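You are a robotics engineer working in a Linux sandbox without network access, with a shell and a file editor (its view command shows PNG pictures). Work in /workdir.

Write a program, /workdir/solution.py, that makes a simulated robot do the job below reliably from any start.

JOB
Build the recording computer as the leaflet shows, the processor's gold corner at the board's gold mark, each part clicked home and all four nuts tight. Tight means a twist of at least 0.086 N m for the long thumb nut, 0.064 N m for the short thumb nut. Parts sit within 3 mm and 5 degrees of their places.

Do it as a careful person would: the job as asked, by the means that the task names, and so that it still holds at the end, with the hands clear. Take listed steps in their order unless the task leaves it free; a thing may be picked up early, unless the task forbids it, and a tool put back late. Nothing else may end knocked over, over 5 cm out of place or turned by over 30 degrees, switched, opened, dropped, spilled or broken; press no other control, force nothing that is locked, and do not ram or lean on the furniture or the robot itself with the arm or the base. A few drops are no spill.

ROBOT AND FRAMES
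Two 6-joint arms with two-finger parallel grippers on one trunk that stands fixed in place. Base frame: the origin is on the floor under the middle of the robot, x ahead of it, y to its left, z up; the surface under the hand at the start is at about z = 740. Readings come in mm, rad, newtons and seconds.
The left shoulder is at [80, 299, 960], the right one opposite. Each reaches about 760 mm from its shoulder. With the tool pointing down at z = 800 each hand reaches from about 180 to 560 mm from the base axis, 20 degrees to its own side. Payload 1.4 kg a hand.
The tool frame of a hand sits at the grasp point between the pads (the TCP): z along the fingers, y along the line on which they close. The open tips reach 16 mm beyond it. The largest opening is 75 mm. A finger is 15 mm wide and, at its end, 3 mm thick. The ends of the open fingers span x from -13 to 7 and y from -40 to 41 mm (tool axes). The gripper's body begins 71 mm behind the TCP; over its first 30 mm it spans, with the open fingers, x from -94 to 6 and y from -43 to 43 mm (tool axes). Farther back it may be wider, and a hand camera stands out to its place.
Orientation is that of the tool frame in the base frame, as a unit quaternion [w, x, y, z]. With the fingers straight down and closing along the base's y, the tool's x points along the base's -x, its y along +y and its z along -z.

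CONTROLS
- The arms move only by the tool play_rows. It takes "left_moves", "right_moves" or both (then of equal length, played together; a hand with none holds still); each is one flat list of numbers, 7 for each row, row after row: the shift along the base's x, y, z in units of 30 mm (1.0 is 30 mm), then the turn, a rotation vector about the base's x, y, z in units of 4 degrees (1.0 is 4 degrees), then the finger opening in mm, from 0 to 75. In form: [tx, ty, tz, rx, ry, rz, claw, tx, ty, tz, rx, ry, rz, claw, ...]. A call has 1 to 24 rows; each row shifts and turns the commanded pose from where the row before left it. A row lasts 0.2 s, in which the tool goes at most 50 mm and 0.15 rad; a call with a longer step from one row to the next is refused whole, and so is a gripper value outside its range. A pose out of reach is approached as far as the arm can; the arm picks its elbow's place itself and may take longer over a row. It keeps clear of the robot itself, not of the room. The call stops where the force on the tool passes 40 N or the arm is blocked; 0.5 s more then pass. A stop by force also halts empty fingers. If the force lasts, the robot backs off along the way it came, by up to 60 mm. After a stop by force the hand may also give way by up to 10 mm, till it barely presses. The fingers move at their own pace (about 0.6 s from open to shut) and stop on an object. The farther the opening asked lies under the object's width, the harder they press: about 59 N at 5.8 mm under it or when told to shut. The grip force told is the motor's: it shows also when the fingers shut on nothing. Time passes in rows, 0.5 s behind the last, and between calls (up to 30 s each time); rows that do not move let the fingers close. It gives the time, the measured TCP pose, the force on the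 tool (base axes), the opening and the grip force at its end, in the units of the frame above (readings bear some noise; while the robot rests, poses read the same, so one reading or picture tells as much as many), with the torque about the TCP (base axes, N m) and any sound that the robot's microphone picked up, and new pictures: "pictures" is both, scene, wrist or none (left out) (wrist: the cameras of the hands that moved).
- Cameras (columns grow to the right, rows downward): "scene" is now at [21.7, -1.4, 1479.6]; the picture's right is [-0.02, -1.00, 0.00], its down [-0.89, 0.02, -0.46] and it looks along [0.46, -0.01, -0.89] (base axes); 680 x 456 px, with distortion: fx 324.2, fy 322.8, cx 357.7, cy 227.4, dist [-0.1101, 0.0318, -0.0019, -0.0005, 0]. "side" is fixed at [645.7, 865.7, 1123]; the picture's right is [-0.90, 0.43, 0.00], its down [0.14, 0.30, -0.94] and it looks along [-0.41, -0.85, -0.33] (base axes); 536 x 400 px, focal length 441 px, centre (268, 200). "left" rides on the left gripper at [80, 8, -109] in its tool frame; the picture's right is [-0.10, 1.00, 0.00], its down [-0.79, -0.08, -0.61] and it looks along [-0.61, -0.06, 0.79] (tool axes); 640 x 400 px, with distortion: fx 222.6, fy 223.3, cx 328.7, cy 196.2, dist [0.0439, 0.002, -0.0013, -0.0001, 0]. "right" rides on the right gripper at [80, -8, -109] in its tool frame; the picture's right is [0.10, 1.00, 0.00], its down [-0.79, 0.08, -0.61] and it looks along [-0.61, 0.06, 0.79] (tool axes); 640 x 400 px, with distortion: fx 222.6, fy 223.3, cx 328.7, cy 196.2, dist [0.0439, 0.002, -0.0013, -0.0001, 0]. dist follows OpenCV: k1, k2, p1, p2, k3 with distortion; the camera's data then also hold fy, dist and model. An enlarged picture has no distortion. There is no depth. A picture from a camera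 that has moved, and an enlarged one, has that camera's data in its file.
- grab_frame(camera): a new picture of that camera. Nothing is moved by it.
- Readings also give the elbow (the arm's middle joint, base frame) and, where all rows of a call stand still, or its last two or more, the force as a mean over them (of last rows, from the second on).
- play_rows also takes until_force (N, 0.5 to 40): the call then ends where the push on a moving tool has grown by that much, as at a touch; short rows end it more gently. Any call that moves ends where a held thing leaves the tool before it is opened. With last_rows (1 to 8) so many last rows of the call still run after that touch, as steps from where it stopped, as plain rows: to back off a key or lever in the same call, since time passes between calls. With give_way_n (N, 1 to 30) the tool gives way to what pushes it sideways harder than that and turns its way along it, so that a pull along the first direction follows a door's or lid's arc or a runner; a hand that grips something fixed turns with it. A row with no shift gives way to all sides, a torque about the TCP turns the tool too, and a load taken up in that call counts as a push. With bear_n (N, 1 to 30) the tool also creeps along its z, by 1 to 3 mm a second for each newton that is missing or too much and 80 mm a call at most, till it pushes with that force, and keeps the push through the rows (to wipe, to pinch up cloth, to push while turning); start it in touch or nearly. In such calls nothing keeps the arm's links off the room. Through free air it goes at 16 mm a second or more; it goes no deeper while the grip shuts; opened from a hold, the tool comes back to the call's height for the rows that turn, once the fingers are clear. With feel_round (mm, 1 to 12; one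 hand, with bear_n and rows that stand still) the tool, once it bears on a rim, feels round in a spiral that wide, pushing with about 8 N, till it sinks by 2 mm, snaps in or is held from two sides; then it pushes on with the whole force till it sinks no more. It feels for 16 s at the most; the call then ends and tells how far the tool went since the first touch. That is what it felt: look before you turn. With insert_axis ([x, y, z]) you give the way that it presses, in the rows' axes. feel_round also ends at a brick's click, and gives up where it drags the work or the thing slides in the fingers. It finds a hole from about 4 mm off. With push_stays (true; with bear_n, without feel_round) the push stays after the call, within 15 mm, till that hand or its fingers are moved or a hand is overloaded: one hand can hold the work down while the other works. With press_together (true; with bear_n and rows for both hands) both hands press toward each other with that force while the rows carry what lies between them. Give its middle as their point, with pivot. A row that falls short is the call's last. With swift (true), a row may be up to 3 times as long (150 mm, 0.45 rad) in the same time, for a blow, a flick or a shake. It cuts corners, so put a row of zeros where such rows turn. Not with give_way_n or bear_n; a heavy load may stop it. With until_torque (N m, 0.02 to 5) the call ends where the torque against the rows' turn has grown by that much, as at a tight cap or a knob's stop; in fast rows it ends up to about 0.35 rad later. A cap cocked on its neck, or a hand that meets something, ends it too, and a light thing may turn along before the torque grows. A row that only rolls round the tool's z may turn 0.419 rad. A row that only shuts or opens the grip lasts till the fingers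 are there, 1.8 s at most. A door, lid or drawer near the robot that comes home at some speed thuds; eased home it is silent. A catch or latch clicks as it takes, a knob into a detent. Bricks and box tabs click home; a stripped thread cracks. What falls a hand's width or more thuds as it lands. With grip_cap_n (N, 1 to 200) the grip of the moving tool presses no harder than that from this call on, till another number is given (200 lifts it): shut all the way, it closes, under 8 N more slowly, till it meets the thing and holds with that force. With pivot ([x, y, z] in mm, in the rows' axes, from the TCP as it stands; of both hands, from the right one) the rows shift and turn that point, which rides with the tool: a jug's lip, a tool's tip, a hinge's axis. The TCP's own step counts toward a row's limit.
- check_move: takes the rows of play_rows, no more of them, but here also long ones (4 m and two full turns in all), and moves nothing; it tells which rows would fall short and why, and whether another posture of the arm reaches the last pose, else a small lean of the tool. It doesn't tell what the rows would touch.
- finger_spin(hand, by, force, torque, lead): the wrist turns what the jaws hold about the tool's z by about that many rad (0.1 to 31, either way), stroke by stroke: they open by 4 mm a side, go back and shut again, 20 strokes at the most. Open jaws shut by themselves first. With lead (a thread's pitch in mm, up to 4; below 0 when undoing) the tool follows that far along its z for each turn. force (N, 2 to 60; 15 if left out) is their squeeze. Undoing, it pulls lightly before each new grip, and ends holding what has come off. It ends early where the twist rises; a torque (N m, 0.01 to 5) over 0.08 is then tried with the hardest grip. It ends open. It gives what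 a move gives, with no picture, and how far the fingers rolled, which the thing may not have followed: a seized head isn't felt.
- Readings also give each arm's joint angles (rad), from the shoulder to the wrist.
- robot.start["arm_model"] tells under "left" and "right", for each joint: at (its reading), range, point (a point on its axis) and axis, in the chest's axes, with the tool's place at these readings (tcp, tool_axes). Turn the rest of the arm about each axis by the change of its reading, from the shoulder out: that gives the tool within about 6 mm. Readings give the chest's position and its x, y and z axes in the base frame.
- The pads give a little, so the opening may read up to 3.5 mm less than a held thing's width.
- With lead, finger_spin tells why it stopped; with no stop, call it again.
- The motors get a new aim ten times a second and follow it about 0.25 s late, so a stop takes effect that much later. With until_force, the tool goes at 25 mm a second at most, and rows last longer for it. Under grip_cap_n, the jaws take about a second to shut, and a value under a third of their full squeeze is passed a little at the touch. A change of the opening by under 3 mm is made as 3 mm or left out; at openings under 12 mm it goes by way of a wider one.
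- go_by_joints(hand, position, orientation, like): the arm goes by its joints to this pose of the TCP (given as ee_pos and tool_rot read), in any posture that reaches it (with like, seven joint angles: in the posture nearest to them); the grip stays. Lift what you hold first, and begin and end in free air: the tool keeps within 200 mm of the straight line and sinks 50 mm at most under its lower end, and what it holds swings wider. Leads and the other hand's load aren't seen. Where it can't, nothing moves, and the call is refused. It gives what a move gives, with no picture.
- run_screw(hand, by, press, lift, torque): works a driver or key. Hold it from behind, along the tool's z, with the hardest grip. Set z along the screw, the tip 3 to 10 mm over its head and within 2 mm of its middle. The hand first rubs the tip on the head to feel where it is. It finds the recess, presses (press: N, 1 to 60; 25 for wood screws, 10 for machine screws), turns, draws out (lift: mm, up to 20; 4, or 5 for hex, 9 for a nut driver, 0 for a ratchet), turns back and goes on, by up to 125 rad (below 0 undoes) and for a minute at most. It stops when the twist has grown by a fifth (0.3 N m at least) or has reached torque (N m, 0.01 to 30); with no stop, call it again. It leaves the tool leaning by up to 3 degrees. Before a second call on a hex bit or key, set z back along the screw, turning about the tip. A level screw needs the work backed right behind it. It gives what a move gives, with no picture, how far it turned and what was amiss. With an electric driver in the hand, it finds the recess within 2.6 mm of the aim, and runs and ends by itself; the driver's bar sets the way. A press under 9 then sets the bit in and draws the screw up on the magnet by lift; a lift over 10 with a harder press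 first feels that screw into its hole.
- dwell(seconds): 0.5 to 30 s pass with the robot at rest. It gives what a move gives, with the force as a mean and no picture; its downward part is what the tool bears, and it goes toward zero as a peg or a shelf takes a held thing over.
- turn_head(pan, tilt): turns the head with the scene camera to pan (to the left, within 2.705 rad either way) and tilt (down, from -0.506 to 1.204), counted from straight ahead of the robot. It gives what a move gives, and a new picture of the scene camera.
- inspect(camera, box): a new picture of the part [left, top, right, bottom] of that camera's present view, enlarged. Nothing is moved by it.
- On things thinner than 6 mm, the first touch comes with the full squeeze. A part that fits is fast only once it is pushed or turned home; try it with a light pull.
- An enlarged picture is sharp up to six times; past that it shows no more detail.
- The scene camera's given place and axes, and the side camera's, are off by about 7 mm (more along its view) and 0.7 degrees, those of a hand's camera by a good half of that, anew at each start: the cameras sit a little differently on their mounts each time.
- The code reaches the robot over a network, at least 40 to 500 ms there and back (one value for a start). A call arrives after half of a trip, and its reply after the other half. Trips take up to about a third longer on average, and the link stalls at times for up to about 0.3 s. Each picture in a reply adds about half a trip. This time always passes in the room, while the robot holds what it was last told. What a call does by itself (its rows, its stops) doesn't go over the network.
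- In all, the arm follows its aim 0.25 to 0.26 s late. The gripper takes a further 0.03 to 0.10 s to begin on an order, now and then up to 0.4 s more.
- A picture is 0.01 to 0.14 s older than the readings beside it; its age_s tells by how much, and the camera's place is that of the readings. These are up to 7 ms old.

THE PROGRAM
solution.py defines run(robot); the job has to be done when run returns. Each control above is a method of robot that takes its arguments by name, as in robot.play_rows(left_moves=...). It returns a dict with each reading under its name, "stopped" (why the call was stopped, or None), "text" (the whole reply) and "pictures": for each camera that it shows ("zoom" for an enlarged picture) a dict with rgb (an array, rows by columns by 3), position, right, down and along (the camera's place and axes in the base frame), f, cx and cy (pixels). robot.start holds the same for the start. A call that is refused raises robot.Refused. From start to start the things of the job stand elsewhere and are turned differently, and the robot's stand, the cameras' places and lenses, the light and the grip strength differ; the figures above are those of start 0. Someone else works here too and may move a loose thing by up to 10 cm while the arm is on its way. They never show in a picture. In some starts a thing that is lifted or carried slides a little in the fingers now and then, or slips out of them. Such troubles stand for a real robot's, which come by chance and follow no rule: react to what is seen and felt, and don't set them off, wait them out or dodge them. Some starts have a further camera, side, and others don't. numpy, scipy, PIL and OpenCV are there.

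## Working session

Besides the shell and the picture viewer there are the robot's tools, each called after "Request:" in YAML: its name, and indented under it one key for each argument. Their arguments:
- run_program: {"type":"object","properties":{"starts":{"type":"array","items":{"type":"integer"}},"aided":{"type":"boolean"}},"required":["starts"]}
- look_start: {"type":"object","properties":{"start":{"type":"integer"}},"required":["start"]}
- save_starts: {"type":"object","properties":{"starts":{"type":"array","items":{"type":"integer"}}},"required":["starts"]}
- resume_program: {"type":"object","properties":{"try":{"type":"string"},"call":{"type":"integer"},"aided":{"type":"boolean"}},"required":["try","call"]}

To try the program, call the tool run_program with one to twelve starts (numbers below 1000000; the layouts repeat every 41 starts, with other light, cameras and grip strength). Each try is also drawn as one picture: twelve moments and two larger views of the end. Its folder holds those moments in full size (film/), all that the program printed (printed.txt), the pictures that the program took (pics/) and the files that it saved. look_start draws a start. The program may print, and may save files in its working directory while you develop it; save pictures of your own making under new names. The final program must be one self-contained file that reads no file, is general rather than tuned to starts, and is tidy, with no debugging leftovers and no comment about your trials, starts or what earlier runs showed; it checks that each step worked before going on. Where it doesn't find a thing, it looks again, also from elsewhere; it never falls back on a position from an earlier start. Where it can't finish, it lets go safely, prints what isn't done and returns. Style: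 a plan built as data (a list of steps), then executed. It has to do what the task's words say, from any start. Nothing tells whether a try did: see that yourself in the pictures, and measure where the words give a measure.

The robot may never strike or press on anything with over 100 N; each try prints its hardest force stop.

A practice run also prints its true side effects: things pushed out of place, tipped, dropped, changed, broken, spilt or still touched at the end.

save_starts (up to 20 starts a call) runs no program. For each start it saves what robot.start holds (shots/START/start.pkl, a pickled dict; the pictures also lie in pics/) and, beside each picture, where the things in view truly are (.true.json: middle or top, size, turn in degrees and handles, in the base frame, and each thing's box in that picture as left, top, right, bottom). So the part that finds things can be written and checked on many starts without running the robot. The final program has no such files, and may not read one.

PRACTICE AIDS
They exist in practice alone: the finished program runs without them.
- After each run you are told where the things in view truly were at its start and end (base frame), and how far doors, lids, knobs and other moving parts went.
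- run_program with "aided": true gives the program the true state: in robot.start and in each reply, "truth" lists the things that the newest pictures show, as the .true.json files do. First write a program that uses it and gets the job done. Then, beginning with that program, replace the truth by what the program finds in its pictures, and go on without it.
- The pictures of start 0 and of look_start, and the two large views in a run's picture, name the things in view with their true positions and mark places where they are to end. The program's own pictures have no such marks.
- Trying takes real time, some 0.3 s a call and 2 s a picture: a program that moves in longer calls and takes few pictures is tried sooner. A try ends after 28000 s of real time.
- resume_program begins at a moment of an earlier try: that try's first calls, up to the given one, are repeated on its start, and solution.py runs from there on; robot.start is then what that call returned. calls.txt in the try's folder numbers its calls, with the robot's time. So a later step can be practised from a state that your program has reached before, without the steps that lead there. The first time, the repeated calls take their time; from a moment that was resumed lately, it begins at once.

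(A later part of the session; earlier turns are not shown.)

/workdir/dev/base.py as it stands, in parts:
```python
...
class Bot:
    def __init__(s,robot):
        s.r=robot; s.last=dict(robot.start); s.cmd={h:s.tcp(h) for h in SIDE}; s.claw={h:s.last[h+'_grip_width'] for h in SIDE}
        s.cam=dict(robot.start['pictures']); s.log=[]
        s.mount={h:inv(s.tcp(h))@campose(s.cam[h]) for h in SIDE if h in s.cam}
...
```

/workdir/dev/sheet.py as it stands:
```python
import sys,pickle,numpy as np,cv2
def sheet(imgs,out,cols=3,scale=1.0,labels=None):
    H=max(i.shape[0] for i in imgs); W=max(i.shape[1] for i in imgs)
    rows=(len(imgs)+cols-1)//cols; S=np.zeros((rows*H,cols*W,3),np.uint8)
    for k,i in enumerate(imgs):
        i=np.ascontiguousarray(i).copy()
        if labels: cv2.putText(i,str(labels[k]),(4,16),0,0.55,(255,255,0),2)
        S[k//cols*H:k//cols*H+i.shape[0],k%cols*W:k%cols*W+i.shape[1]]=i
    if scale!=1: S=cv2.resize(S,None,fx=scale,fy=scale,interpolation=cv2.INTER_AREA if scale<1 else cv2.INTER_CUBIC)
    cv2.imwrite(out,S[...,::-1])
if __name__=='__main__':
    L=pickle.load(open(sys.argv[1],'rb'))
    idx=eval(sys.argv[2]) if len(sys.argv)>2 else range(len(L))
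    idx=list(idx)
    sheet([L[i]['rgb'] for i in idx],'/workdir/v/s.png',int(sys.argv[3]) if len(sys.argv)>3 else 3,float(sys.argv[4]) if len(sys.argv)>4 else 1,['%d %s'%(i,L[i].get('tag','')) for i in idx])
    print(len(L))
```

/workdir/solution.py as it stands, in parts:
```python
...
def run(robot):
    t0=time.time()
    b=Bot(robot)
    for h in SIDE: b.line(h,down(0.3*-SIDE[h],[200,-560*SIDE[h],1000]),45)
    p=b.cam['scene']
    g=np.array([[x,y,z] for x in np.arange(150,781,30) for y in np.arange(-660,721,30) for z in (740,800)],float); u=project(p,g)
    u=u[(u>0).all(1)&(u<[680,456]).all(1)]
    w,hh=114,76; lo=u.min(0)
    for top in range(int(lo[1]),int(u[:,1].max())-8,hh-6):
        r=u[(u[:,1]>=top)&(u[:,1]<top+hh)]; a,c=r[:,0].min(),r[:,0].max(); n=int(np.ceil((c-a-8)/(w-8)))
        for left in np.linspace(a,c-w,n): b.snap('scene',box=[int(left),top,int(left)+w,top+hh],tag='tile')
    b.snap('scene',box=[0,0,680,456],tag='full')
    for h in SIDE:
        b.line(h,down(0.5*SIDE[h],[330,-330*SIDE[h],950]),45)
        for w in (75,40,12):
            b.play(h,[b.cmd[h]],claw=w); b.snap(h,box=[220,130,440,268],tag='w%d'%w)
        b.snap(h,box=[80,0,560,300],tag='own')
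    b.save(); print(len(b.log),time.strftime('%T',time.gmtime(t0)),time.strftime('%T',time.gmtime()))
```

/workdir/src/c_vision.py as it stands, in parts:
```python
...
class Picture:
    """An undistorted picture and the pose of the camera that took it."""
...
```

Request:
run_program:
  starts: [1,2,3,4]

```text
start 1: the program crashed; ended at 0 s after 1 calls; force stops 0; side effects: none; picture: runs/008_start1/film.png
truly, at the start (base frame, mm): open computer frame middle [467.0, 14.0, 791.0], turned -97.0 degrees; processor middle [467.0, -239.0, 769.0], turned -69.0 degrees; heat sink middle [659.0, -497.0, 760.0], turned -25.0 degrees; long thumb nut middle [285.0, -72.0, 763.0], turned -83.0 degrees; long thumb nut middle [281.0, -157.0, 763.0], turned 118.0 degrees; cooling fan middle [509.0, -460.0, 750.0], turned 74.0 degrees; memory stick middle [523.0, 360.0, 766.0], turned -89.0 degrees; memory stick middle [524.0, 325.0, 766.0], turned -89.0 degrees; memory stick middle [525.0, 293.0, 766.0], turned -89.0 degrees; memory stick middle [526.0, 261.0, 766.0], turned -89.0 degrees; chip cooler middle [686.0, -351.0, 750.0], turned -64.0 degrees; graphics card middle [467.0, 481.0, 752.0], turned 142.0 degrees; sound card middle [314.0, 349.0, 779.0], turned -95.0 degrees; short thumb nut middle [267.0, -359.0, 758.0], turned -137.0 degrees; short thumb nut middle [339.0, -245.0, 748.0], turned 57.0 degrees; drive middle [485.0, -288.0, 795.0], turned -69.0 degrees
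truly, at the end (base frame, mm): open computer frame middle [467.0, 14.0, 791.0], turned -97.0 degrees; processor middle [467.0, -239.0, 769.0], turned -69.0 degrees; heat sink middle [659.0, -497.0, 760.0], turned -25.0 degrees; long thumb nut middle [285.0, -72.0, 763.0], turned -83.0 degrees; long thumb nut middle [281.0, -157.0, 763.0], turned 118.0 degrees; cooling fan middle [509.0, -460.0, 750.0], turned 74.0 degrees; memory stick middle [523.0, 360.0, 766.0], turned -89.0 degrees; memory stick middle [524.0, 325.0, 766.0], turned -89.0 degrees; memory stick middle [525.0, 293.0, 766.0], turned -89.0 degrees; memory stick middle [526.0, 261.0, 766.0], turned -89.0 degrees; chip cooler middle [686.0, -351.0, 750.0], turned -64.0 degrees; graphics card middle [467.0, 481.0, 752.0], turned 142.0 degrees; sound card middle [314.0, 349.0, 779.0], turned -95.0 degrees; short thumb nut middle [267.0, -359.0, 758.0], turned -137.0 degrees; short thumb nut middle [339.0, -245.0, 748.0], turned 57.0 degrees; drive middle [485.0, -288.0, 795.0], turned -69.0 degrees
Traceback (most recent call last):
  File "solution.py", line 6, in run
    for h in SIDE: b.line(h,down(0.3*-SIDE[h],[200,-560*SIDE[h],1000]),45)
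                   ~~~~~~^^^^^^^^^^^^^^^^^^^^^^^^^^^^^^^^^^^^^^^^^^^^^^^^^
  File "/workdir/dev/base.py", line 63, in line
    return s.play(h,[pose(rot(v*k/n)@C[:3,:3],C[:3,3]+d*k/n) for k in range(1,n+1)],claw,**kw)
           ~~~~~~^^^^^^^^^^^^^^^^^^^^^^^^^^^^^^^^^^^^^^^^^^^^^^^^^^^^^^^^^^^^^^^^^^^^^^^^^^^^^
  File "/workdir/dev/base.py", line 57, in play
    r=s.r.play_rows(**{h+'_moves':[float(x) for x in rows]},**kw); s.last.update(r)
Refused: 75.1 is not a number from 0 to 75

start 2: the program ran to its end; ended at 23 s after 43 calls; force stops 0; side effects: none; picture: runs/008_start2/film.png
truly, at the start (base frame, mm): open computer frame middle [306.0, 127.0, 791.0], turned -94.0 degrees; processor middle [389.0, -265.0, 769.0], turned -73.0 degrees; heat sink middle [529.0, -122.0, 760.0], turned 79.0 degrees; long thumb nut middle [268.0, -108.0, 763.0], turned -11.0 degrees; long thumb nut middle [218.0, -164.0, 773.0], turned -112.0 degrees; cooling fan middle [418.0, -122.0, 750.0], turned -96.0 degrees; memory stick middle [500.0, 457.0, 766.0], turned -74.0 degrees; memory stick middle [509.0, 424.0, 766.0], turned -74.0 degrees; memory stick middle [518.0, 393.0, 766.0], turned -74.0 degrees; memory stick middle [527.0, 362.0, 766.0], turned -74.0 degrees; chip cooler middle [353.0, -112.0, 750.0], turned 0.0 degrees; graphics card middle [288.0, 440.0, 780.0], turned -83.0 degrees; sound card middle [214.0, 537.0, 757.0], turned -93.0 degrees; short thumb nut middle [212.0, -261.0, 759.0], turned -144.0 degrees; short thumb nut middle [286.0, -208.0, 748.0], turned -92.0 degrees; drive middle [405.0, -315.0, 795.0], turned -73.0 degrees
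truly, at the end (base frame, mm): open computer frame middle [306.0, 127.0, 791.0], turned -94.0 degrees; processor middle [389.0, -265.0, 769.0], turned -73.0 degrees; heat sink middle [529.0, -122.0, 760.0], turned 79.0 degrees; long thumb nut middle [268.0, -108.0, 763.0], turned -11.0 degrees; long thumb nut middle [218.0, -164.0, 773.0], turned -112.0 degrees; cooling fan middle [418.0, -122.0, 750.0], turned -96.0 degrees; memory stick middle [500.0, 457.0, 766.0], turned -74.0 degrees; memory stick middle [509.0, 424.0, 766.0], turned -74.0 degrees; memory stick middle [518.0, 393.0, 766.0], turned -74.0 degrees; memory stick middle [527.0, 362.0, 766.0], turned -74.0 degrees; chip cooler middle [353.0, -112.0, 750.0], turned 0.0 degrees; graphics card middle [288.0, 440.0, 780.0], turned -83.0 degrees; sound card middle [214.0, 537.0, 757.0], turned -93.0 degrees; short thumb nut middle [212.0, -261.0, 759.0], turned -144.0 degrees; short thumb nut middle [286.0, -208.0, 748.0], turned -92.0 degrees; drive middle [405.0, -315.0, 795.0], turned -73.0 degrees
33 11:11:54 11:12:25

start 3: the program ran to its end; ended at 20 s after 50 calls; force stops 0; side effects: none; picture: runs/008_start3/film.png
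truly, at the start (base frame, mm): open computer frame middle [357.0, 131.0, 791.0], turned -4.0 degrees; processor middle [480.0, -239.0, 769.0], turned -120.0 degrees; heat sink middle [489.0, -79.0, 760.0], turned -2.0 degrees; long thumb nut middle [265.0, -106.0, 763.0], turned 59.0 degrees; long thumb nut middle [271.0, -197.0, 773.0], turned 44.0 degrees; cooling fan middle [341.0, -429.0, 750.0], turned -6.0 degrees; memory stick middle [436.0, 428.0, 766.0], turned -72.0 degrees; memory stick middle [447.0, 396.0, 766.0], turned -72.0 degrees; memory stick middle [457.0, 365.0, 766.0], turned -72.0 degrees; memory stick middle [467.0, 335.0, 766.0], turned -72.0 degrees; chip cooler middle [520.0, -419.0, 750.0], turned 36.0 degrees; graphics card middle [271.0, 416.0, 780.0], turned -77.0 degrees; sound card middle [210.0, 422.0, 779.0], turned -77.0 degrees; short thumb nut middle [276.0, -246.0, 758.0], turned -58.0 degrees; drive middle [453.0, -284.0, 795.0], turned -120.0 degrees; drive middle [435.0, -315.0, 795.0], turned -120.0 degrees
truly, at the end (base frame, mm): open computer frame middle [357.0, 131.0, 791.0], turned -4.0 degrees; processor middle [480.0, -239.0, 769.0], turned -120.0 degrees; heat sink middle [489.0, -79.0, 760.0], turned -2.0 degrees; long thumb nut middle [265.0, -106.0, 763.0], turned 59.0 degrees; long thumb nut middle [271.0, -197.0, 773.0], turned 44.0 degrees; cooling fan middle [341.0, -429.0, 750.0], turned -6.0 degrees; memory stick middle [436.0, 428.0, 766.0], turned -72.0 degrees; memory stick middle [447.0, 396.0, 766.0], turned -72.0 degrees; memory stick middle [457.0, 365.0, 766.0], turned -72.0 degrees; memory stick middle [467.0, 335.0, 766.0], turned -72.0 degrees; chip cooler middle [520.0, -419.0, 750.0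], turned 36.0 degrees; graphics card middle [271.0, 416.0, 780.0], turned -77.0 degrees; sound card middle [210.0, 422.0, 779.0], turned -77.0 degrees; short thumb nut middle [276.0, -246.0, 758.0], turned -58.0 degrees; drive middle [453.0, -284.0, 795.0], turned -120.0 degrees; drive middle [435.0, -315.0, 795.0], turned -120.0 degrees
40 11:11:53 11:12:30

start 4: the program crashed; ended at 0 s after 1 calls; force stops 0; side effects: none; picture: runs/008_start4/film.png
truly, at the start (base frame, mm): open computer frame middle [393.0, 65.0, 791.0], turned -180.0 degrees; processor middle [468.0, -269.0, 769.0], turned -96.0 degrees; heat sink middle [371.0, -173.0, 760.0], turned -7.0 degrees; long thumb nut middle [213.0, -201.0, 773.0], turned 167.0 degrees; long thumb nut middle [232.0, -239.0, 773.0], turned -86.0 degrees; cooling fan middle [541.0, -472.0, 750.0], turned -67.0 degrees; memory stick middle [542.0, 401.0, 766.0], turned -90.0 degrees; memory stick middle [542.0, 367.0, 766.0], turned -90.0 degrees; memory stick middle [542.0, 335.0, 766.0], turned -90.0 degrees; memory stick middle [542.0, 303.0, 766.0], turned -90.0 degrees; chip cooler middle [328.0, -313.0, 750.0], turned -54.0 degrees; graphics card middle [435.0, 531.0, 752.0], turned -40.0 degrees; sound card middle [294.0, 343.0, 779.0], turned -72.0 degrees; short thumb nut middle [371.0, -248.0, 748.0], turned 74.0 degrees; short thumb nut middle [338.0, -377.0, 748.0], turned -142.0 degrees; drive middle [463.0, -321.0, 795.0], turned -96.0 degrees
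truly, at the end (base frame, mm): open computer frame middle [393.0, 65.0, 791.0], turned -180.0 degrees; processor middle [468.0, -269.0, 769.0], turned -96.0 degrees; heat sink middle [371.0, -173.0, 760.0], turned -7.0 degrees; long thumb nut middle [213.0, -201.0, 773.0], turned 167.0 degrees; long thumb nut middle [232.0, -239.0, 773.0], turned -86.0 degrees; cooling fan middle [541.0, -472.0, 750.0], turned -67.0 degrees; memory stick middle [542.0, 401.0, 766.0], turned -90.0 degrees; memory stick middle [542.0, 367.0, 766.0], turned -90.0 degrees; memory stick middle [542.0, 335.0, 766.0], turned -90.0 degrees; memory stick middle [542.0, 303.0, 766.0], turned -90.0 degrees; chip cooler middle [328.0, -313.0, 750.0], turned -54.0 degrees; graphics card middle [435.0, 531.0, 752.0], turned -40.0 degrees; sound card middle [294.0, 343.0, 779.0], turned -72.0 degrees; short thumb nut middle [371.0, -248.0, 748.0], turned 74.0 degrees; short thumb nut middle [338.0, -377.0, 748.0], turned -142.0 degrees; drive middle [463.0, -321.0, 795.0], turned -96.0 degrees
Traceback (most recent call last):
  File "solution.py", line 6, in run
    for h in SIDE: b.line(h,down(0.3*-SIDE[h],[200,-560*SIDE[h],1000]),45)
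                   ~~~~~~^^^^^^^^^^^^^^^^^^^^^^^^^^^^^^^^^^^^^^^^^^^^^^^^^
  File "/workdir/dev/base.py", line 63, in line
    return s.play(h,[pose(rot(v*k/n)@C[:3,:3],C[:3,3]+d*k/n) for k in range(1,n+1)],claw,**kw)
           ~~~~~~^^^^^^^^^^^^^^^^^^^^^^^^^^^^^^^^^^^^^^^^^^^^^^^^^^^^^^^^^^^^^^^^^^^^^^^^^^^^^
  File "/workdir/dev/base.py", line 57, in play
    r=s.r.play_rows(**{h+'_moves':[float(x) for x in rows]},**kw); s.last.update(r)
Refused: 75.1 is not a number from 0 to 75
```

```bash
cd /workdir
sed -i "s/s.claw={h:s.last\[h+'_grip_width'\] for h in SIDE}/s.claw={h:75 for h in SIDE}/" dev/base.py
sed -i "s/    p=b.cam\['scene'\]/    p=b.cam['scene']=robot.turn_head(pan=0.03,tilt=1.08)['pictures']['scene']; robot.dwell(seconds=2)/" solution.py; cat solution.py | head -9; free -m
```

```text
import sys,time; sys.path.insert(0,'/workdir/dev')
from base import *
def run(robot):
    t0=time.time()
    b=Bot(robot)
    for h in SIDE: b.line(h,down(0.3*-SIDE[h],[200,-560*SIDE[h],1000]),45)
    p=b.cam['scene']=robot.turn_head(pan=0.03,tilt=1.08)['pictures']['scene']; robot.dwell(seconds=2)
    g=np.array([[x,y,z] for x in np.arange(150,781,30) for y in np.arange(-660,721,30) for z in (740,800)],float); u=project(p,g)
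    u=u[(u>0).all(1)&(u<[680,456]).all(1)]
               total        used        free      shared  buff/cache   available
Mem:            3984         322        3469          13         412        3662
Swap:              0           0           0
```

Request:
run_program:
  starts: [0,1,4,5,6,7,8,9,10,11,12,14]

```text
start 0: the program ran to its end; ended at 27 s after 44 calls; force stops 0; side effects: none; picture: runs/009_start0/film.png
truly, at the start (base frame, mm): open computer frame middle [380.0, 40.0, 791.0], turned -89.0 degrees; processor middle [437.0, -381.0, 769.0], turned -66.0 degrees; heat sink middle [447.0, -242.0, 760.0], turned 163.0 degrees; long thumb nut middle [221.0, -200.0, 773.0], turned 39.0 degrees; long thumb nut middle [250.0, -271.0, 773.0], turned 56.0 degrees; cooling fan middle [556.0, -251.0, 750.0], turned -92.0 degrees; memory stick middle [521.0, 365.0, 766.0], turned -94.0 degrees; memory stick middle [518.0, 331.0, 766.0], turned -94.0 degrees; memory stick middle [515.0, 299.0, 766.0], turned -94.0 degrees; memory stick middle [513.0, 267.0, 766.0], turned -94.0 degrees; chip cooler middle [613.0, -114.0, 750.0], turned -8.0 degrees; graphics card middle [330.0, 373.0, 780.0], turned -85.0 degrees; sound card middle [270.0, 387.0, 779.0], turned -85.0 degrees; short thumb nut middle [343.0, -302.0, 748.0], turned -158.0 degrees; short thumb nut middle [322.0, -401.0, 748.0], turned -3.0 degrees; drive middle [458.0, -428.0, 795.0], turned -66.0 degrees
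truly, at the end (base frame, mm): open computer frame middle [380.0, 40.0, 791.0], turned -89.0 degrees; processor middle [437.0, -381.0, 769.0], turned -66.0 degrees; heat sink middle [447.0, -242.0, 760.0], turned 163.0 degrees; long thumb nut middle [221.0, -200.0, 773.0], turned 39.0 degrees; long thumb nut middle [250.0, -271.0, 773.0], turned 56.0 degrees; cooling fan middle [556.0, -251.0, 750.0], turned -92.0 degrees; memory stick middle [521.0, 365.0, 766.0], turned -94.0 degrees; memory stick middle [518.0, 331.0, 766.0], turned -94.0 degrees; memory stick middle [515.0, 299.0, 766.0], turned -94.0 degrees; memory stick middle [513.0, 267.0, 766.0], turned -94.0 degrees; chip cooler middle [613.0, -114.0, 750.0], turned -8.0 degrees; graphics card middle [330.0, 373.0, 780.0], turned -85.0 degrees; sound card middle [270.0, 387.0, 779.0], turned -85.0 degrees; short thumb nut middle [343.0, -302.0, 748.0], turned -158.0 degrees; short thumb nut middle [322.0, -401.0, 748.0], turned -3.0 degrees; drive middle [458.0, -428.0, 795.0], turned -66.0 degrees
32 11:13:12 11:13:58

start 1: the program ran to its end; ended at 41 s after 44 calls; force stops 0; side effects: none; picture: runs/009_start1/film.png
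truly, at the start (base frame, mm): open computer frame middle [467.0, 14.0, 791.0], turned -97.0 degrees; processor middle [467.0, -239.0, 769.0], turned -69.0 degrees; heat sink middle [659.0, -497.0, 760.0], turned -25.0 degrees; long thumb nut middle [285.0, -72.0, 763.0], turned -83.0 degrees; long thumb nut middle [281.0, -157.0, 763.0], turned 118.0 degrees; cooling fan middle [509.0, -460.0, 750.0], turned 74.0 degrees; memory stick middle [523.0, 360.0, 766.0], turned -89.0 degrees; memory stick middle [524.0, 325.0, 766.0], turned -89.0 degrees; memory stick middle [525.0, 293.0, 766.0], turned -89.0 degrees; memory stick middle [526.0, 261.0, 766.0], turned -89.0 degrees; chip cooler middle [686.0, -351.0, 750.0], turned -64.0 degrees; graphics card middle [467.0, 481.0, 752.0], turned 142.0 degrees; sound card middle [314.0, 349.0, 779.0], turned -95.0 degrees; short thumb nut middle [267.0, -359.0, 758.0], turned -137.0 degrees; short thumb nut middle [339.0, -245.0, 748.0], turned 57.0 degrees; drive middle [485.0, -288.0, 795.0], turned -69.0 degrees
truly, at the end (base frame, mm): open computer frame middle [467.0, 14.0, 791.0], turned -97.0 degrees; processor middle [467.0, -239.0, 769.0], turned -69.0 degrees; heat sink middle [659.0, -497.0, 760.0], turned -25.0 degrees; long thumb nut middle [285.0, -72.0, 763.0], turned -83.0 degrees; long thumb nut middle [281.0, -157.0, 763.0], turned 118.0 degrees; cooling fan middle [509.0, -460.0, 750.0], turned 74.0 degrees; memory stick middle [523.0, 360.0, 766.0], turned -89.0 degrees; memory stick middle [524.0, 325.0, 766.0], turned -89.0 degrees; memory stick middle [525.0, 293.0, 766.0], turned -89.0 degrees; memory stick middle [526.0, 261.0, 766.0], turned -89.0 degrees; chip cooler middle [686.0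, -351.0, 750.0], turned -64.0 degrees; graphics card middle [467.0, 481.0, 752.0], turned 142.0 degrees; sound card middle [314.0, 349.0, 779.0], turned -95.0 degrees; short thumb nut middle [267.0, -359.0, 758.0], turned -137.0 degrees; short thumb nut middle [339.0, -245.0, 748.0], turned 57.0 degrees; drive middle [485.0, -288.0, 795.0], turned -69.0 degrees
32 11:13:58 11:14:45

start 4: the program ran to its end; ended at 31 s after 48 calls; force stops 0; side effects: none; picture: runs/009_start4/film.png
truly, at the start (base frame, mm): open computer frame middle [393.0, 65.0, 791.0], turned -180.0 degrees; processor middle [468.0, -269.0, 769.0], turned -96.0 degrees; heat sink middle [371.0, -173.0, 760.0], turned -7.0 degrees; long thumb nut middle [213.0, -201.0, 773.0], turned 167.0 degrees; long thumb nut middle [232.0, -239.0, 773.0], turned -86.0 degrees; cooling fan middle [541.0, -472.0, 750.0], turned -67.0 degrees; memory stick middle [542.0, 401.0, 766.0], turned -90.0 degrees; memory stick middle [542.0, 367.0, 766.0], turned -90.0 degrees; memory stick middle [542.0, 335.0, 766.0], turned -90.0 degrees; memory stick middle [542.0, 303.0, 766.0], turned -90.0 degrees; chip cooler middle [328.0, -313.0, 750.0], turned -54.0 degrees; graphics card middle [435.0, 531.0, 752.0], turned -40.0 degrees; sound card middle [294.0, 343.0, 779.0], turned -72.0 degrees; short thumb nut middle [371.0, -248.0, 748.0], turned 74.0 degrees; short thumb nut middle [338.0, -377.0, 748.0], turned -142.0 degrees; drive middle [463.0, -321.0, 795.0], turned -96.0 degrees
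truly, at the end (base frame, mm): open computer frame middle [393.0, 65.0, 791.0], turned -180.0 degrees; processor middle [468.0, -269.0, 769.0], turned -96.0 degrees; heat sink middle [371.0, -173.0, 760.0], turned -7.0 degrees; long thumb nut middle [213.0, -201.0, 773.0], turned 167.0 degrees; long thumb nut middle [232.0, -239.0, 773.0], turned -86.0 degrees; cooling fan middle [541.0, -472.0, 750.0], turned -67.0 degrees; memory stick middle [542.0, 401.0, 766.0], turned -90.0 degrees; memory stick middle [542.0, 367.0, 766.0], turned -90.0 degrees; memory stick middle [542.0, 335.0, 766.0], turned -90.0 degrees; memory stick middle [542.0, 303.0, 766.0], turned -90.0 degrees; chip cooler middle [328.0, -313.0, 750.0], turned -54.0 degrees; graphics card middle [435.0, 531.0, 752.0], turned -40.0 degrees; sound card middle [294.0, 343.0, 779.0], turned -72.0 degrees; short thumb nut middle [371.0, -248.0, 748.0], turned 74.0 degrees; short thumb nut middle [338.0, -377.0, 748.0], turned -142.0 degrees; drive middle [463.0, -321.0, 795.0], turned -96.0 degrees
36 11:13:34 11:14:32

start 5: the program ran to its end; ended at 42 s after 48 calls; force stops 0; side effects: none; picture: runs/009_start5/film.png
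truly, at the start (base frame, mm): open computer frame middle [412.0, 149.0, 791.0], turned 13.0 degrees; processor middle [561.0, -211.0, 769.0], turned -107.0 degrees; heat sink middle [362.0, -260.0, 760.0], turned 161.0 degrees; long thumb nut middle [231.0, -101.0, 773.0], turned 41.0 degrees; long thumb nut middle [239.0, -160.0, 773.0], turned -96.0 degrees; cooling fan middle [462.0, -392.0, 750.0], turned 128.0 degrees; memory stick middle [475.0, 449.0, 766.0], turned -88.0 degrees; memory stick middle [476.0, 414.0, 766.0], turned -88.0 degrees; memory stick middle [477.0, 382.0, 766.0], turned -88.0 degrees; memory stick middle [479.0, 350.0, 766.0], turned -88.0 degrees; chip cooler middle [438.0, -62.0, 750.0], turned 30.0 degrees; graphics card middle [479.0, 533.0, 752.0], turned -172.0 degrees; sound card middle [249.0, 543.0, 757.0], turned -83.0 degrees; short thumb nut middle [213.0, -261.0, 758.0], turned 75.0 degrees; short thumb nut middle [278.0, -373.0, 748.0], turned 90.0 degrees; drive middle [546.0, -261.0, 795.0], turned -107.0 degrees
truly, at the end (base frame, mm): open computer frame middle [412.0, 149.0, 791.0], turned 13.0 degrees; processor middle [561.0, -211.0, 769.0], turned -107.0 degrees; heat sink middle [362.0, -260.0, 760.0], turned 161.0 degrees; long thumb nut middle [231.0, -101.0, 773.0], turned 41.0 degrees; long thumb nut middle [239.0, -160.0, 773.0], turned -96.0 degrees; cooling fan middle [462.0, -392.0, 750.0], turned 128.0 degrees; memory stick middle [475.0, 449.0, 766.0], turned -88.0 degrees; memory stick middle [476.0, 414.0, 766.0], turned -88.0 degrees; memory stick middle [477.0, 382.0, 766.0], turned -88.0 degrees; memory stick middle [479.0, 350.0, 766.0], turned -88.0 degrees; chip cooler middle [438.0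, -62.0, 750.0], turned 30.0 degrees; graphics card middle [479.0, 533.0, 752.0], turned -172.0 degrees; sound card middle [249.0, 543.0, 757.0], turned -83.0 degrees; short thumb nut middle [213.0, -261.0, 758.0], turned 75.0 degrees; short thumb nut middle [278.0, -373.0, 748.0], turned 90.0 degrees; drive middle [546.0, -261.0, 795.0], turned -107.0 degrees
36 11:13:34 11:14:35

start 6: the program ran to its end; ended at 37 s after 44 calls; force stops 0; side effects: none; picture: runs/009_start6/film.png
truly, at the start (base frame, mm): open computer frame middle [390.0, 150.0, 791.0], turned 174.0 degrees; processor middle [467.0, -180.0, 769.0], turned -86.0 degrees; heat sink middle [351.0, -107.0, 760.0], turned 87.0 degrees; long thumb nut middle [234.0, -76.0, 763.0], turned 155.0 degrees; long thumb nut middle [287.0, -208.0, 748.0], turned -89.0 degrees; cooling fan middle [318.0, -325.0, 750.0], turned -92.0 degrees; memory stick middle [485.0, 435.0, 766.0], turned -91.0 degrees; memory stick middle [485.0, 401.0, 766.0], turned -91.0 degrees; memory stick middle [484.0, 369.0, 766.0], turned -91.0 degrees; memory stick middle [484.0, 337.0, 766.0], turned -91.0 degrees; chip cooler middle [582.0, -189.0, 750.0], turned -106.0 degrees; graphics card middle [561.0, 519.0, 752.0], turned 174.0 degrees; sound card middle [256.0, 481.0, 779.0], turned -83.0 degrees; short thumb nut middle [369.0, -227.0, 748.0], turned 140.0 degrees; short thumb nut middle [384.0, -290.0, 748.0], turned 64.0 degrees; drive middle [470.0, -232.0, 795.0], turned -86.0 degrees
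truly, at the end (base frame, mm): open computer frame middle [390.0, 150.0, 791.0], turned 174.0 degrees; processor middle [467.0, -180.0, 769.0], turned -86.0 degrees; heat sink middle [351.0, -107.0, 760.0], turned 87.0 degrees; long thumb nut middle [234.0, -76.0, 763.0], turned 155.0 degrees; long thumb nut middle [287.0, -208.0, 748.0], turned -89.0 degrees; cooling fan middle [318.0, -325.0, 750.0], turned -92.0 degrees; memory stick middle [485.0, 435.0, 766.0], turned -91.0 degrees; memory stick middle [485.0, 401.0, 766.0], turned -91.0 degrees; memory stick middle [484.0, 369.0, 766.0], turned -91.0 degrees; memory stick middle [484.0, 337.0, 766.0], turned -91.0 degrees; chip cooler middle [582.0, -189.0, 750.0], turned -106.0 degrees; graphics card middle [561.0, 519.0, 752.0], turned 174.0 degrees; sound card middle [256.0, 481.0, 779.0], turned -83.0 degrees; short thumb nut middle [369.0, -227.0, 748.0], turned 140.0 degrees; short thumb nut middle [384.0, -290.0, 748.0], turned 64.0 degrees; drive middle [470.0, -232.0, 795.0], turned -86.0 degrees
32 11:13:12 11:14:02

start 7: the program ran to its end; ended at 23 s after 46 calls; force stops 0; side effects: none; picture: runs/009_start7/film.png
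truly, at the start (base frame, mm): open computer frame middle [469.0, 88.0, 791.0], turned -3.0 degrees; processor middle [558.0, -268.0, 769.0], turned -60.0 degrees; heat sink middle [437.0, -204.0, 760.0], turned -108.0 degrees; long thumb nut middle [308.0, -84.0, 763.0], turned -48.0 degrees; long thumb nut middle [305.0, -152.0, 763.0], turned 2.0 degrees; cooling fan middle [543.0, -118.0, 750.0], turned -113.0 degrees; memory stick middle [538.0, 400.0, 766.0], turned -68.0 degrees; memory stick middle [551.0, 368.0, 766.0], turned -68.0 degrees; memory stick middle [563.0, 338.0, 766.0], turned -68.0 degrees; memory stick middle [575.0, 309.0, 766.0], turned -68.0 degrees; chip cooler middle [471.0, -470.0, 750.0], turned -103.0 degrees; graphics card middle [385.0, 368.0, 780.0], turned -92.0 degrees; sound card middle [275.0, 416.0, 753.0], turned -98.0 degrees; short thumb nut middle [333.0, -261.0, 758.0], turned 129.0 degrees; short thumb nut middle [387.0, -324.0, 749.0], turned 87.0 degrees; drive middle [584.0, -313.0, 795.0], turned -60.0 degrees
truly, at the end (base frame, mm): open computer frame middle [469.0, 88.0, 791.0], turned -3.0 degrees; processor middle [558.0, -268.0, 769.0], turned -60.0 degrees; heat sink middle [437.0, -204.0, 760.0], turned -108.0 degrees; long thumb nut middle [308.0, -84.0, 763.0], turned -48.0 degrees; long thumb nut middle [305.0, -152.0, 763.0], turned 2.0 degrees; cooling fan middle [543.0, -118.0, 750.0], turned -113.0 degrees; memory stick middle [538.0, 400.0, 766.0], turned -68.0 degrees; memory stick middle [551.0, 368.0, 766.0], turned -68.0 degrees; memory stick middle [563.0, 338.0, 766.0], turned -68.0 degrees; memory stick middle [575.0, 309.0, 766.0], turned -68.0 degrees; chip cooler middle [471.0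, -470.0, 750.0], turned -103.0 degrees; graphics card middle [385.0, 368.0, 780.0], turned -92.0 degrees; sound card middle [275.0, 416.0, 753.0], turned -98.0 degrees; short thumb nut middle [333.0, -261.0, 758.0], turned 129.0 degrees; short thumb nut middle [387.0, -324.0, 749.0], turned 87.0 degrees; drive middle [584.0, -313.0, 795.0], turned -60.0 degrees
34 11:13:57 11:14:37

start 8: the program ran to its end; ended at 25 s after 46 calls; force stops 0; side effects: none; picture: runs/009_start8/film.png
truly, at the start (base frame, mm): open computer frame middle [442.0, -45.0, 791.0], turned -87.0 degrees; processor middle [606.0, -332.0, 769.0], turned -100.0 degrees; heat sink middle [464.0, -424.0, 760.0], turned 71.0 degrees; long thumb nut middle [404.0, -274.0, 763.0], turned 30.0 degrees; long thumb nut middle [299.0, -288.0, 773.0], turned -81.0 degrees; cooling fan middle [323.0, -526.0, 750.0], turned -27.0 degrees; memory stick middle [584.0, 302.0, 766.0], turned -83.0 degrees; memory stick middle [588.0, 268.0, 766.0], turned -83.0 degrees; memory stick middle [592.0, 236.0, 766.0], turned -83.0 degrees; memory stick middle [595.0, 204.0, 766.0], turned -83.0 degrees; chip cooler middle [487.0, -282.0, 750.0], turned -169.0 degrees; graphics card middle [361.0, 271.0, 780.0], turned -88.0 degrees; sound card middle [302.0, 288.0, 779.0], turned -88.0 degrees; short thumb nut middle [305.0, -379.0, 758.0], turned -85.0 degrees; short thumb nut middle [363.0, -442.0, 748.0], turned 164.0 degrees; drive middle [597.0, -383.0, 795.0], turned -100.0 degrees
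truly, at the end (base frame, mm): open computer frame middle [442.0, -45.0, 791.0], turned -87.0 degrees; processor middle [606.0, -332.0, 769.0], turned -100.0 degrees; heat sink middle [464.0, -424.0, 760.0], turned 71.0 degrees; long thumb nut middle [404.0, -274.0, 763.0], turned 30.0 degrees; long thumb nut middle [299.0, -288.0, 773.0], turned -81.0 degrees; cooling fan middle [323.0, -526.0, 750.0], turned -27.0 degrees; memory stick middle [584.0, 302.0, 766.0], turned -83.0 degrees; memory stick middle [588.0, 268.0, 766.0], turned -83.0 degrees; memory stick middle [592.0, 236.0, 766.0], turned -83.0 degrees; memory stick middle [595.0, 204.0, 766.0], turned -83.0 degrees; chip cooler middle [487.0, -282.0, 750.0], turned -169.0 degrees; graphics card middle [361.0, 271.0, 780.0], turned -88.0 degrees; sound card middle [302.0, 288.0, 779.0], turned -88.0 degrees; short thumb nut middle [305.0, -379.0, 758.0], turned -85.0 degrees; short thumb nut middle [363.0, -442.0, 748.0], turned 164.0 degrees; drive middle [597.0, -383.0, 795.0], turned -100.0 degrees
34 11:13:34 11:14:24

start 9: the program ran to its end; ended at 22 s after 47 calls; force stops 0; side effects: none; picture: runs/009_start9/film.png
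truly, at the start (base frame, mm): open computer frame middle [417.0, -6.0, 791.0], turned -2.0 degrees; processor middle [537.0, -227.0, 769.0], turned -59.0 degrees; heat sink middle [381.0, -250.0, 760.0], turned -88.0 degrees; long thumb nut middle [313.0, -197.0, 763.0], turned -66.0 degrees; long thumb nut middle [268.0, -234.0, 773.0], turned 125.0 degrees; cooling fan middle [307.0, -457.0, 750.0], turned 74.0 degrees; memory stick middle [462.0, 363.0, 766.0], turned -68.0 degrees; memory stick middle [474.0, 331.0, 766.0], turned -68.0 degrees; memory stick middle [486.0, 301.0, 766.0], turned -68.0 degrees; memory stick middle [498.0, 271.0, 766.0], turned -68.0 degrees; chip cooler middle [373.0, -369.0, 750.0], turned 7.0 degrees; graphics card middle [322.0, 379.0, 780.0], turned -91.0 degrees; sound card middle [377.0, 547.0, 748.0], turned -38.0 degrees; short thumb nut middle [220.0, -296.0, 748.0], turned 89.0 degrees; short thumb nut middle [309.0, -349.0, 748.0], turned -113.0 degrees; drive middle [563.0, -272.0, 795.0], turned -59.0 degrees
truly, at the end (base frame, mm): open computer frame middle [417.0, -6.0, 791.0], turned -2.0 degrees; processor middle [537.0, -227.0, 769.0], turned -59.0 degrees; heat sink middle [381.0, -250.0, 760.0], turned -88.0 degrees; long thumb nut middle [313.0, -197.0, 763.0], turned -66.0 degrees; long thumb nut middle [268.0, -234.0, 773.0], turned 125.0 degrees; cooling fan middle [307.0, -457.0, 750.0], turned 74.0 degrees; memory stick middle [462.0, 363.0, 766.0], turned -68.0 degrees; memory stick middle [474.0, 331.0, 766.0], turned -68.0 degrees; memory stick middle [486.0, 301.0, 766.0], turned -68.0 degrees; memory stick middle [498.0, 271.0, 766.0], turned -68.0 degrees; chip cooler middle [373.0,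 -369.0, 750.0], turned 7.0 degrees; graphics card middle [322.0, 379.0, 780.0], turned -91.0 degrees; sound card middle [377.0, 547.0, 748.0], turned -38.0 degrees; short thumb nut middle [220.0, -296.0, 748.0], turned 89.0 degrees; short thumb nut middle [309.0, -349.0, 748.0], turned -113.0 degrees; drive middle [563.0, -272.0, 795.0], turned -59.0 degrees
35 11:13:33 11:14:20

start 10: the program ran to its end; ended at 41 s after 44 calls; force stops 0; side effects: none; picture: runs/009_start10/film.png
truly, at the start (base frame, mm): open computer frame middle [407.0, 41.0, 791.0], turned -88.0 degrees; processor middle [519.0, -271.0, 769.0], turned -115.0 degrees; heat sink middle [358.0, -226.0, 760.0], turned -86.0 degrees; long thumb nut middle [285.0, -201.0, 763.0], turned -28.0 degrees; long thumb nut middle [189.0, -264.0, 773.0], turned -97.0 degrees; cooling fan middle [361.0, -378.0, 750.0], turned -102.0 degrees; memory stick middle [506.0, 419.0, 766.0], turned -92.0 degrees; memory stick middle [504.0, 385.0, 766.0], turned -92.0 degrees; memory stick middle [503.0, 353.0, 766.0], turned -92.0 degrees; memory stick middle [502.0, 321.0, 766.0], turned -92.0 degrees; chip cooler middle [206.0, -114.0, 750.0], turned 141.0 degrees; graphics card middle [361.0, 427.0, 752.0], turned 96.0 degrees; sound card middle [220.0, 395.0, 779.0], turned -94.0 degrees; short thumb nut middle [275.0, -251.0, 748.0], turned -171.0 degrees; short thumb nut middle [274.0, -354.0, 748.0], turned -40.0 degrees; drive middle [496.0, -318.0, 795.0], turned -115.0 degrees
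truly, at the end (base frame, mm): open computer frame middle [407.0, 41.0, 791.0], turned -88.0 degrees; processor middle [519.0, -271.0, 769.0], turned -115.0 degrees; heat sink middle [358.0, -226.0, 760.0], turned -86.0 degrees; long thumb nut middle [285.0, -201.0, 763.0], turned -28.0 degrees; long thumb nut middle [189.0, -264.0, 773.0], turned -97.0 degrees; cooling fan middle [361.0, -378.0, 750.0], turned -102.0 degrees; memory stick middle [506.0, 419.0, 766.0], turned -92.0 degrees; memory stick middle [504.0, 385.0, 766.0], turned -92.0 degrees; memory stick middle [503.0, 353.0, 766.0], turned -92.0 degrees; memory stick middle [502.0, 321.0, 766.0], turned -92.0 degrees; chip cooler middle [206.0, -114.0, 750.0], turned 141.0 degrees; graphics card middle [361.0, 427.0, 752.0], turned 96.0 degrees; sound card middle [220.0, 395.0, 779.0], turned -94.0 degrees; short thumb nut middle [275.0, -251.0, 748.0], turned -171.0 degrees; short thumb nut middle [274.0, -354.0, 748.0], turned -40.0 degrees; drive middle [496.0, -318.0, 795.0], turned -115.0 degrees
32 11:13:10 11:14:07

start 11: the program ran to its end; ended at 24 s after 44 calls; force stops 0; side effects: none; picture: runs/009_start11/film.png
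truly, at the start (base frame, mm): open computer frame middle [328.0, -29.0, 791.0], turned -86.0 degrees; processor middle [478.0, -280.0, 769.0], turned -89.0 degrees; heat sink middle [298.0, -328.0, 760.0], turned -93.0 degrees; long thumb nut middle [237.0, -256.0, 763.0], turned -170.0 degrees; long thumb nut middle [210.0, -328.0, 773.0], turned 102.0 degrees; cooling fan middle [332.0, -510.0, 750.0], turned 132.0 degrees; memory stick middle [420.0, 335.0, 766.0], turned -86.0 degrees; memory stick middle [422.0, 301.0, 766.0], turned -86.0 degrees; memory stick middle [424.0, 269.0, 766.0], turned -86.0 degrees; memory stick middle [426.0, 237.0, 766.0], turned -86.0 degrees; chip cooler middle [516.0, -91.0, 750.0], turned 58.0 degrees; graphics card middle [276.0, 298.0, 780.0], turned -89.0 degrees; sound card middle [216.0, 316.0, 779.0], turned -89.0 degrees; short thumb nut middle [184.0, -397.0, 758.0], turned -95.0 degrees; short thumb nut middle [382.0, -417.0, 748.0], turned 20.0 degrees; drive middle [479.0, -332.0, 795.0], turned -89.0 degrees
truly, at the end (base frame, mm): open computer frame middle [328.0, -29.0, 791.0], turned -86.0 degrees; processor middle [478.0, -280.0, 769.0], turned -89.0 degrees; heat sink middle [298.0, -328.0, 760.0], turned -93.0 degrees; long thumb nut middle [237.0, -256.0, 763.0], turned -170.0 degrees; long thumb nut middle [210.0, -328.0, 773.0], turned 102.0 degrees; cooling fan middle [332.0, -510.0, 750.0], turned 132.0 degrees; memory stick middle [420.0, 335.0, 766.0], turned -86.0 degrees; memory stick middle [422.0, 301.0, 766.0], turned -86.0 degrees; memory stick middle [424.0, 269.0, 766.0], turned -86.0 degrees; memory stick middle [426.0, 237.0, 766.0], turned -86.0 degrees; chip cooler middle [516.0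, -91.0, 750.0], turned 58.0 degrees; graphics card middle [276.0, 298.0, 780.0], turned -89.0 degrees; sound card middle [216.0, 316.0, 779.0], turned -89.0 degrees; short thumb nut middle [184.0, -397.0, 758.0], turned -95.0 degrees; short thumb nut middle [382.0, -417.0, 748.0], turned 20.0 degrees; drive middle [479.0, -332.0, 795.0], turned -89.0 degrees
32 11:13:59 11:14:40

start 12: the program ran to its end; ended at 21 s after 37 calls; force stops 0; side effects: none; picture: runs/009_start12/film.png
truly, at the start (base frame, mm): open computer frame middle [310.0, 71.0, 791.0], turned -99.0 degrees; processor middle [546.0, -223.0, 769.0], turned -103.0 degrees; heat sink middle [330.0, -208.0, 760.0], turned 75.0 degrees; long thumb nut middle [245.0, -167.0, 763.0], turned -100.0 degrees; long thumb nut middle [184.0, -273.0, 773.0], turned -92.0 degrees; cooling fan middle [390.0, -340.0, 750.0], turned -38.0 degrees; memory stick middle [468.0, 419.0, 766.0], turned -87.0 degrees; memory stick middle [470.0, 384.0, 766.0], turned -87.0 degrees; memory stick middle [471.0, 353.0, 766.0], turned -87.0 degrees; memory stick middle [473.0, 321.0, 766.0], turned -87.0 degrees; chip cooler middle [289.0, -451.0, 750.0], turned 99.0 degrees; graphics card middle [279.0, 389.0, 780.0], turned -99.0 degrees; sound card middle [219.0, 533.0, 756.0], turned -80.0 degrees; short thumb nut middle [266.0, -363.0, 748.0], turned -81.0 degrees; drive middle [534.0, -274.0, 795.0], turned -103.0 degrees; drive middle [527.0, -309.0, 795.0], turned -103.0 degrees
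truly, at the end (base frame, mm): open computer frame middle [310.0, 71.0, 791.0], turned -99.0 degrees; processor middle [546.0, -223.0, 769.0], turned -103.0 degrees; heat sink middle [330.0, -208.0, 760.0], turned 75.0 degrees; long thumb nut middle [245.0, -167.0, 763.0], turned -100.0 degrees; long thumb nut middle [184.0, -273.0, 773.0], turned -92.0 degrees; cooling fan middle [390.0, -340.0, 750.0], turned -38.0 degrees; memory stick middle [468.0, 419.0, 766.0], turned -87.0 degrees; memory stick middle [470.0, 384.0, 766.0], turned -87.0 degrees; memory stick middle [471.0, 353.0, 766.0], turned -87.0 degrees; memory stick middle [473.0, 321.0, 766.0], turned -87.0 degrees; chip cooler middle [289.0, -451.0, 750.0], turned 99.0 degrees; graphics card middle [279.0, 389.0, 780.0], turned -99.0 degrees; sound card middle [219.0, 533.0, 756.0], turned -80.0 degrees; short thumb nut middle [266.0, -363.0, 748.0], turned -81.0 degrees; drive middle [534.0, -274.0, 795.0], turned -103.0 degrees; drive middle [527.0, -309.0, 795.0], turned -103.0 degrees
25 11:13:55 11:14:33

start 14: the program ran to its end; ended at 26 s after 47 calls; force stops 0; side effects: none; picture: runs/009_start14/film.png
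truly, at the start (base frame, mm): open computer frame middle [516.0, 158.0, 791.0], turned -78.0 degrees; processor middle [672.0, -164.0, 769.0], turned -79.0 degrees; heat sink middle [536.0, -135.0, 760.0], turned 86.0 degrees; long thumb nut middle [447.0, -130.0, 763.0], turned -101.0 degrees; long thumb nut middle [402.0, -165.0, 763.0], turned 142.0 degrees; cooling fan middle [418.0, -337.0, 750.0], turned 68.0 degrees; memory stick middle [564.0, 492.0, 766.0], turned -89.0 degrees; memory stick middle [565.0, 458.0, 766.0], turned -89.0 degrees; memory stick middle [565.0, 426.0, 766.0], turned -89.0 degrees; memory stick middle [566.0, 394.0, 766.0], turned -89.0 degrees; chip cooler middle [508.0, -281.0, 750.0], turned 64.0 degrees; graphics card middle [607.0, 601.0, 752.0], turned -178.0 degrees; sound card middle [316.0, 529.0, 760.0], turned 25.0 degrees; short thumb nut middle [319.0, -139.0, 749.0], turned -98.0 degrees; short thumb nut middle [346.0, -231.0, 758.0], turned 127.0 degrees; drive middle [682.0, -215.0, 795.0], turned -79.0 degrees
truly, at the end (base frame, mm): open computer frame middle [516.0, 158.0, 791.0], turned -78.0 degrees; processor middle [672.0, -164.0, 769.0], turned -79.0 degrees; heat sink middle [536.0, -135.0, 760.0], turned 86.0 degrees; long thumb nut middle [447.0, -130.0, 763.0], turned -101.0 degrees; long thumb nut middle [402.0, -165.0, 763.0], turned 142.0 degrees; cooling fan middle [418.0, -337.0, 750.0], turned 68.0 degrees; memory stick middle [564.0, 492.0, 766.0], turned -89.0 degrees; memory stick middle [565.0, 458.0, 766.0], turned -89.0 degrees; memory stick middle [565.0, 426.0, 766.0], turned -89.0 degrees; memory stick middle [566.0, 394.0, 766.0], turned -89.0 degrees; chip cooler middle [508.0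, -281.0, 750.0], turned 64.0 degrees; graphics card middle [607.0, 601.0, 752.0], turned -178.0 degrees; sound card middle [316.0, 529.0, 760.0], turned 25.0 degrees; short thumb nut middle [319.0, -139.0, 749.0], turned -98.0 degrees; short thumb nut middle [346.0, -231.0, 758.0], turned 127.0 degrees; drive middle [682.0, -215.0, 795.0], turned -79.0 degrees
35 11:13:12 11:14:04
```

```bash
cd /workdir; cd dev; cat > t1.py <<'E'
from meas import *
L=pickle.load(open('/workdir/runs/009_start14/log.pkl','rb'))
for q in L[:8]+L[-9:-7]: print(q['tag'],q['box'],round(q['f'],1),round(q['cx'],1),round(q['cy'],1),q['rgb'].shape,np.round(q['along'],4),q['position'])
def mosaic(tiles):
    f=np.median([t.f for t in tiles]); cs=np.array([(np.array(c)*(t.size-1)-t.centre)*f/t.f for t in tiles for c in ((0,0),(1,1))])
    lo,hi=cs.min(0),cs.max(0); size=tuple((hi-lo).astype(int)); im=np.zeros(size[::-1]+(3,),np.uint8)
    for t in tiles:
        s=f/t.f; A=np.array([[s,0,-s*t.centre[0]-lo[0]],[0,s,-s*t.centre[1]-lo[1]]]); cv2.warpAffine(t.rgb,A,size,im,cv2.INTER_LINEAR,cv2.BORDER_TRANSPARENT)
    return im
ims=[]
for s in (14,10,6,5):
    L=pickle.load(open('/workdir/runs/009_start%d/log.pkl'%s,'rb')); im=mosaic([Picture(q) for q in L if q['tag']=='tile']); print(im.shape); ims.append(cv2.resize(im,(1000,int(1000*im.shape[0]/im.shape[1])),interpolation=cv2.INTER_AREA))
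sheet(ims,'/workdir/v/s.png',2,1)
E
python3 t1.py
```

```text
tile [65, 91, 179, 167] 1977.6 1636.2 771.2 (455, 680, 3) [ 0.47  0.01 -0.88] [  22.4    2.1 1480.3]
tile [156, 91, 270, 167] 2115.3 1173.1 795.8 (455, 680, 3) [ 0.47  0.01 -0.88] [  22.4    2.1 1480.3]
tile [248, 91, 362, 167] 2183.8 650.1 805.6 (455, 680, 3) [ 0.47  0.01 -0.88] [  22.4    2.1 1480.3]
tile [340, 91, 454, 167] 2188.9 107.8 806.4 (455, 680, 3) [ 0.47  0.01 -0.88] [  22.4    2.1 1480.3]
tile [432, 91, 546, 167] 2126.7 -419.6 797.8 (455, 680, 3) [ 0.47  0.01 -0.88] [  22.4    2.1 1480.3]
tile [524, 91, 638, 167] 1986.2 -892.6 772.4 (455, 680, 3) [ 0.47  0.01 -0.88] [  22.4    2.1 1480.3]
tile [33, 161, 147, 237] 1959.4 1805.2 383.0 (455, 680, 3) [ 0.47  0.01 -0.88] [  22.4    2.1 1480.3]
tile [137, 161, 251, 237] 2118.6 1281.2 391.8 (455, 680, 3) [ 0.47  0.01 -0.88] [  22.4    2.1 1480.3]
full [0, 0, 680, 456] 341.8 356.4 225.2 (455, 680, 3) [ 0.47  0.01 -0.88] [  22.4    2.1 1480.3]
w75 [220, 130, 440, 268] 645.0 316.2 190.1 (397, 640, 3) [ 0.51 -0.35 -0.79] [ 263.8  373.5 1059.7]
(1753, 4104, 3)
(1731, 3777, 3)
(1722, 3725, 3)
(1750, 4081, 3)
```

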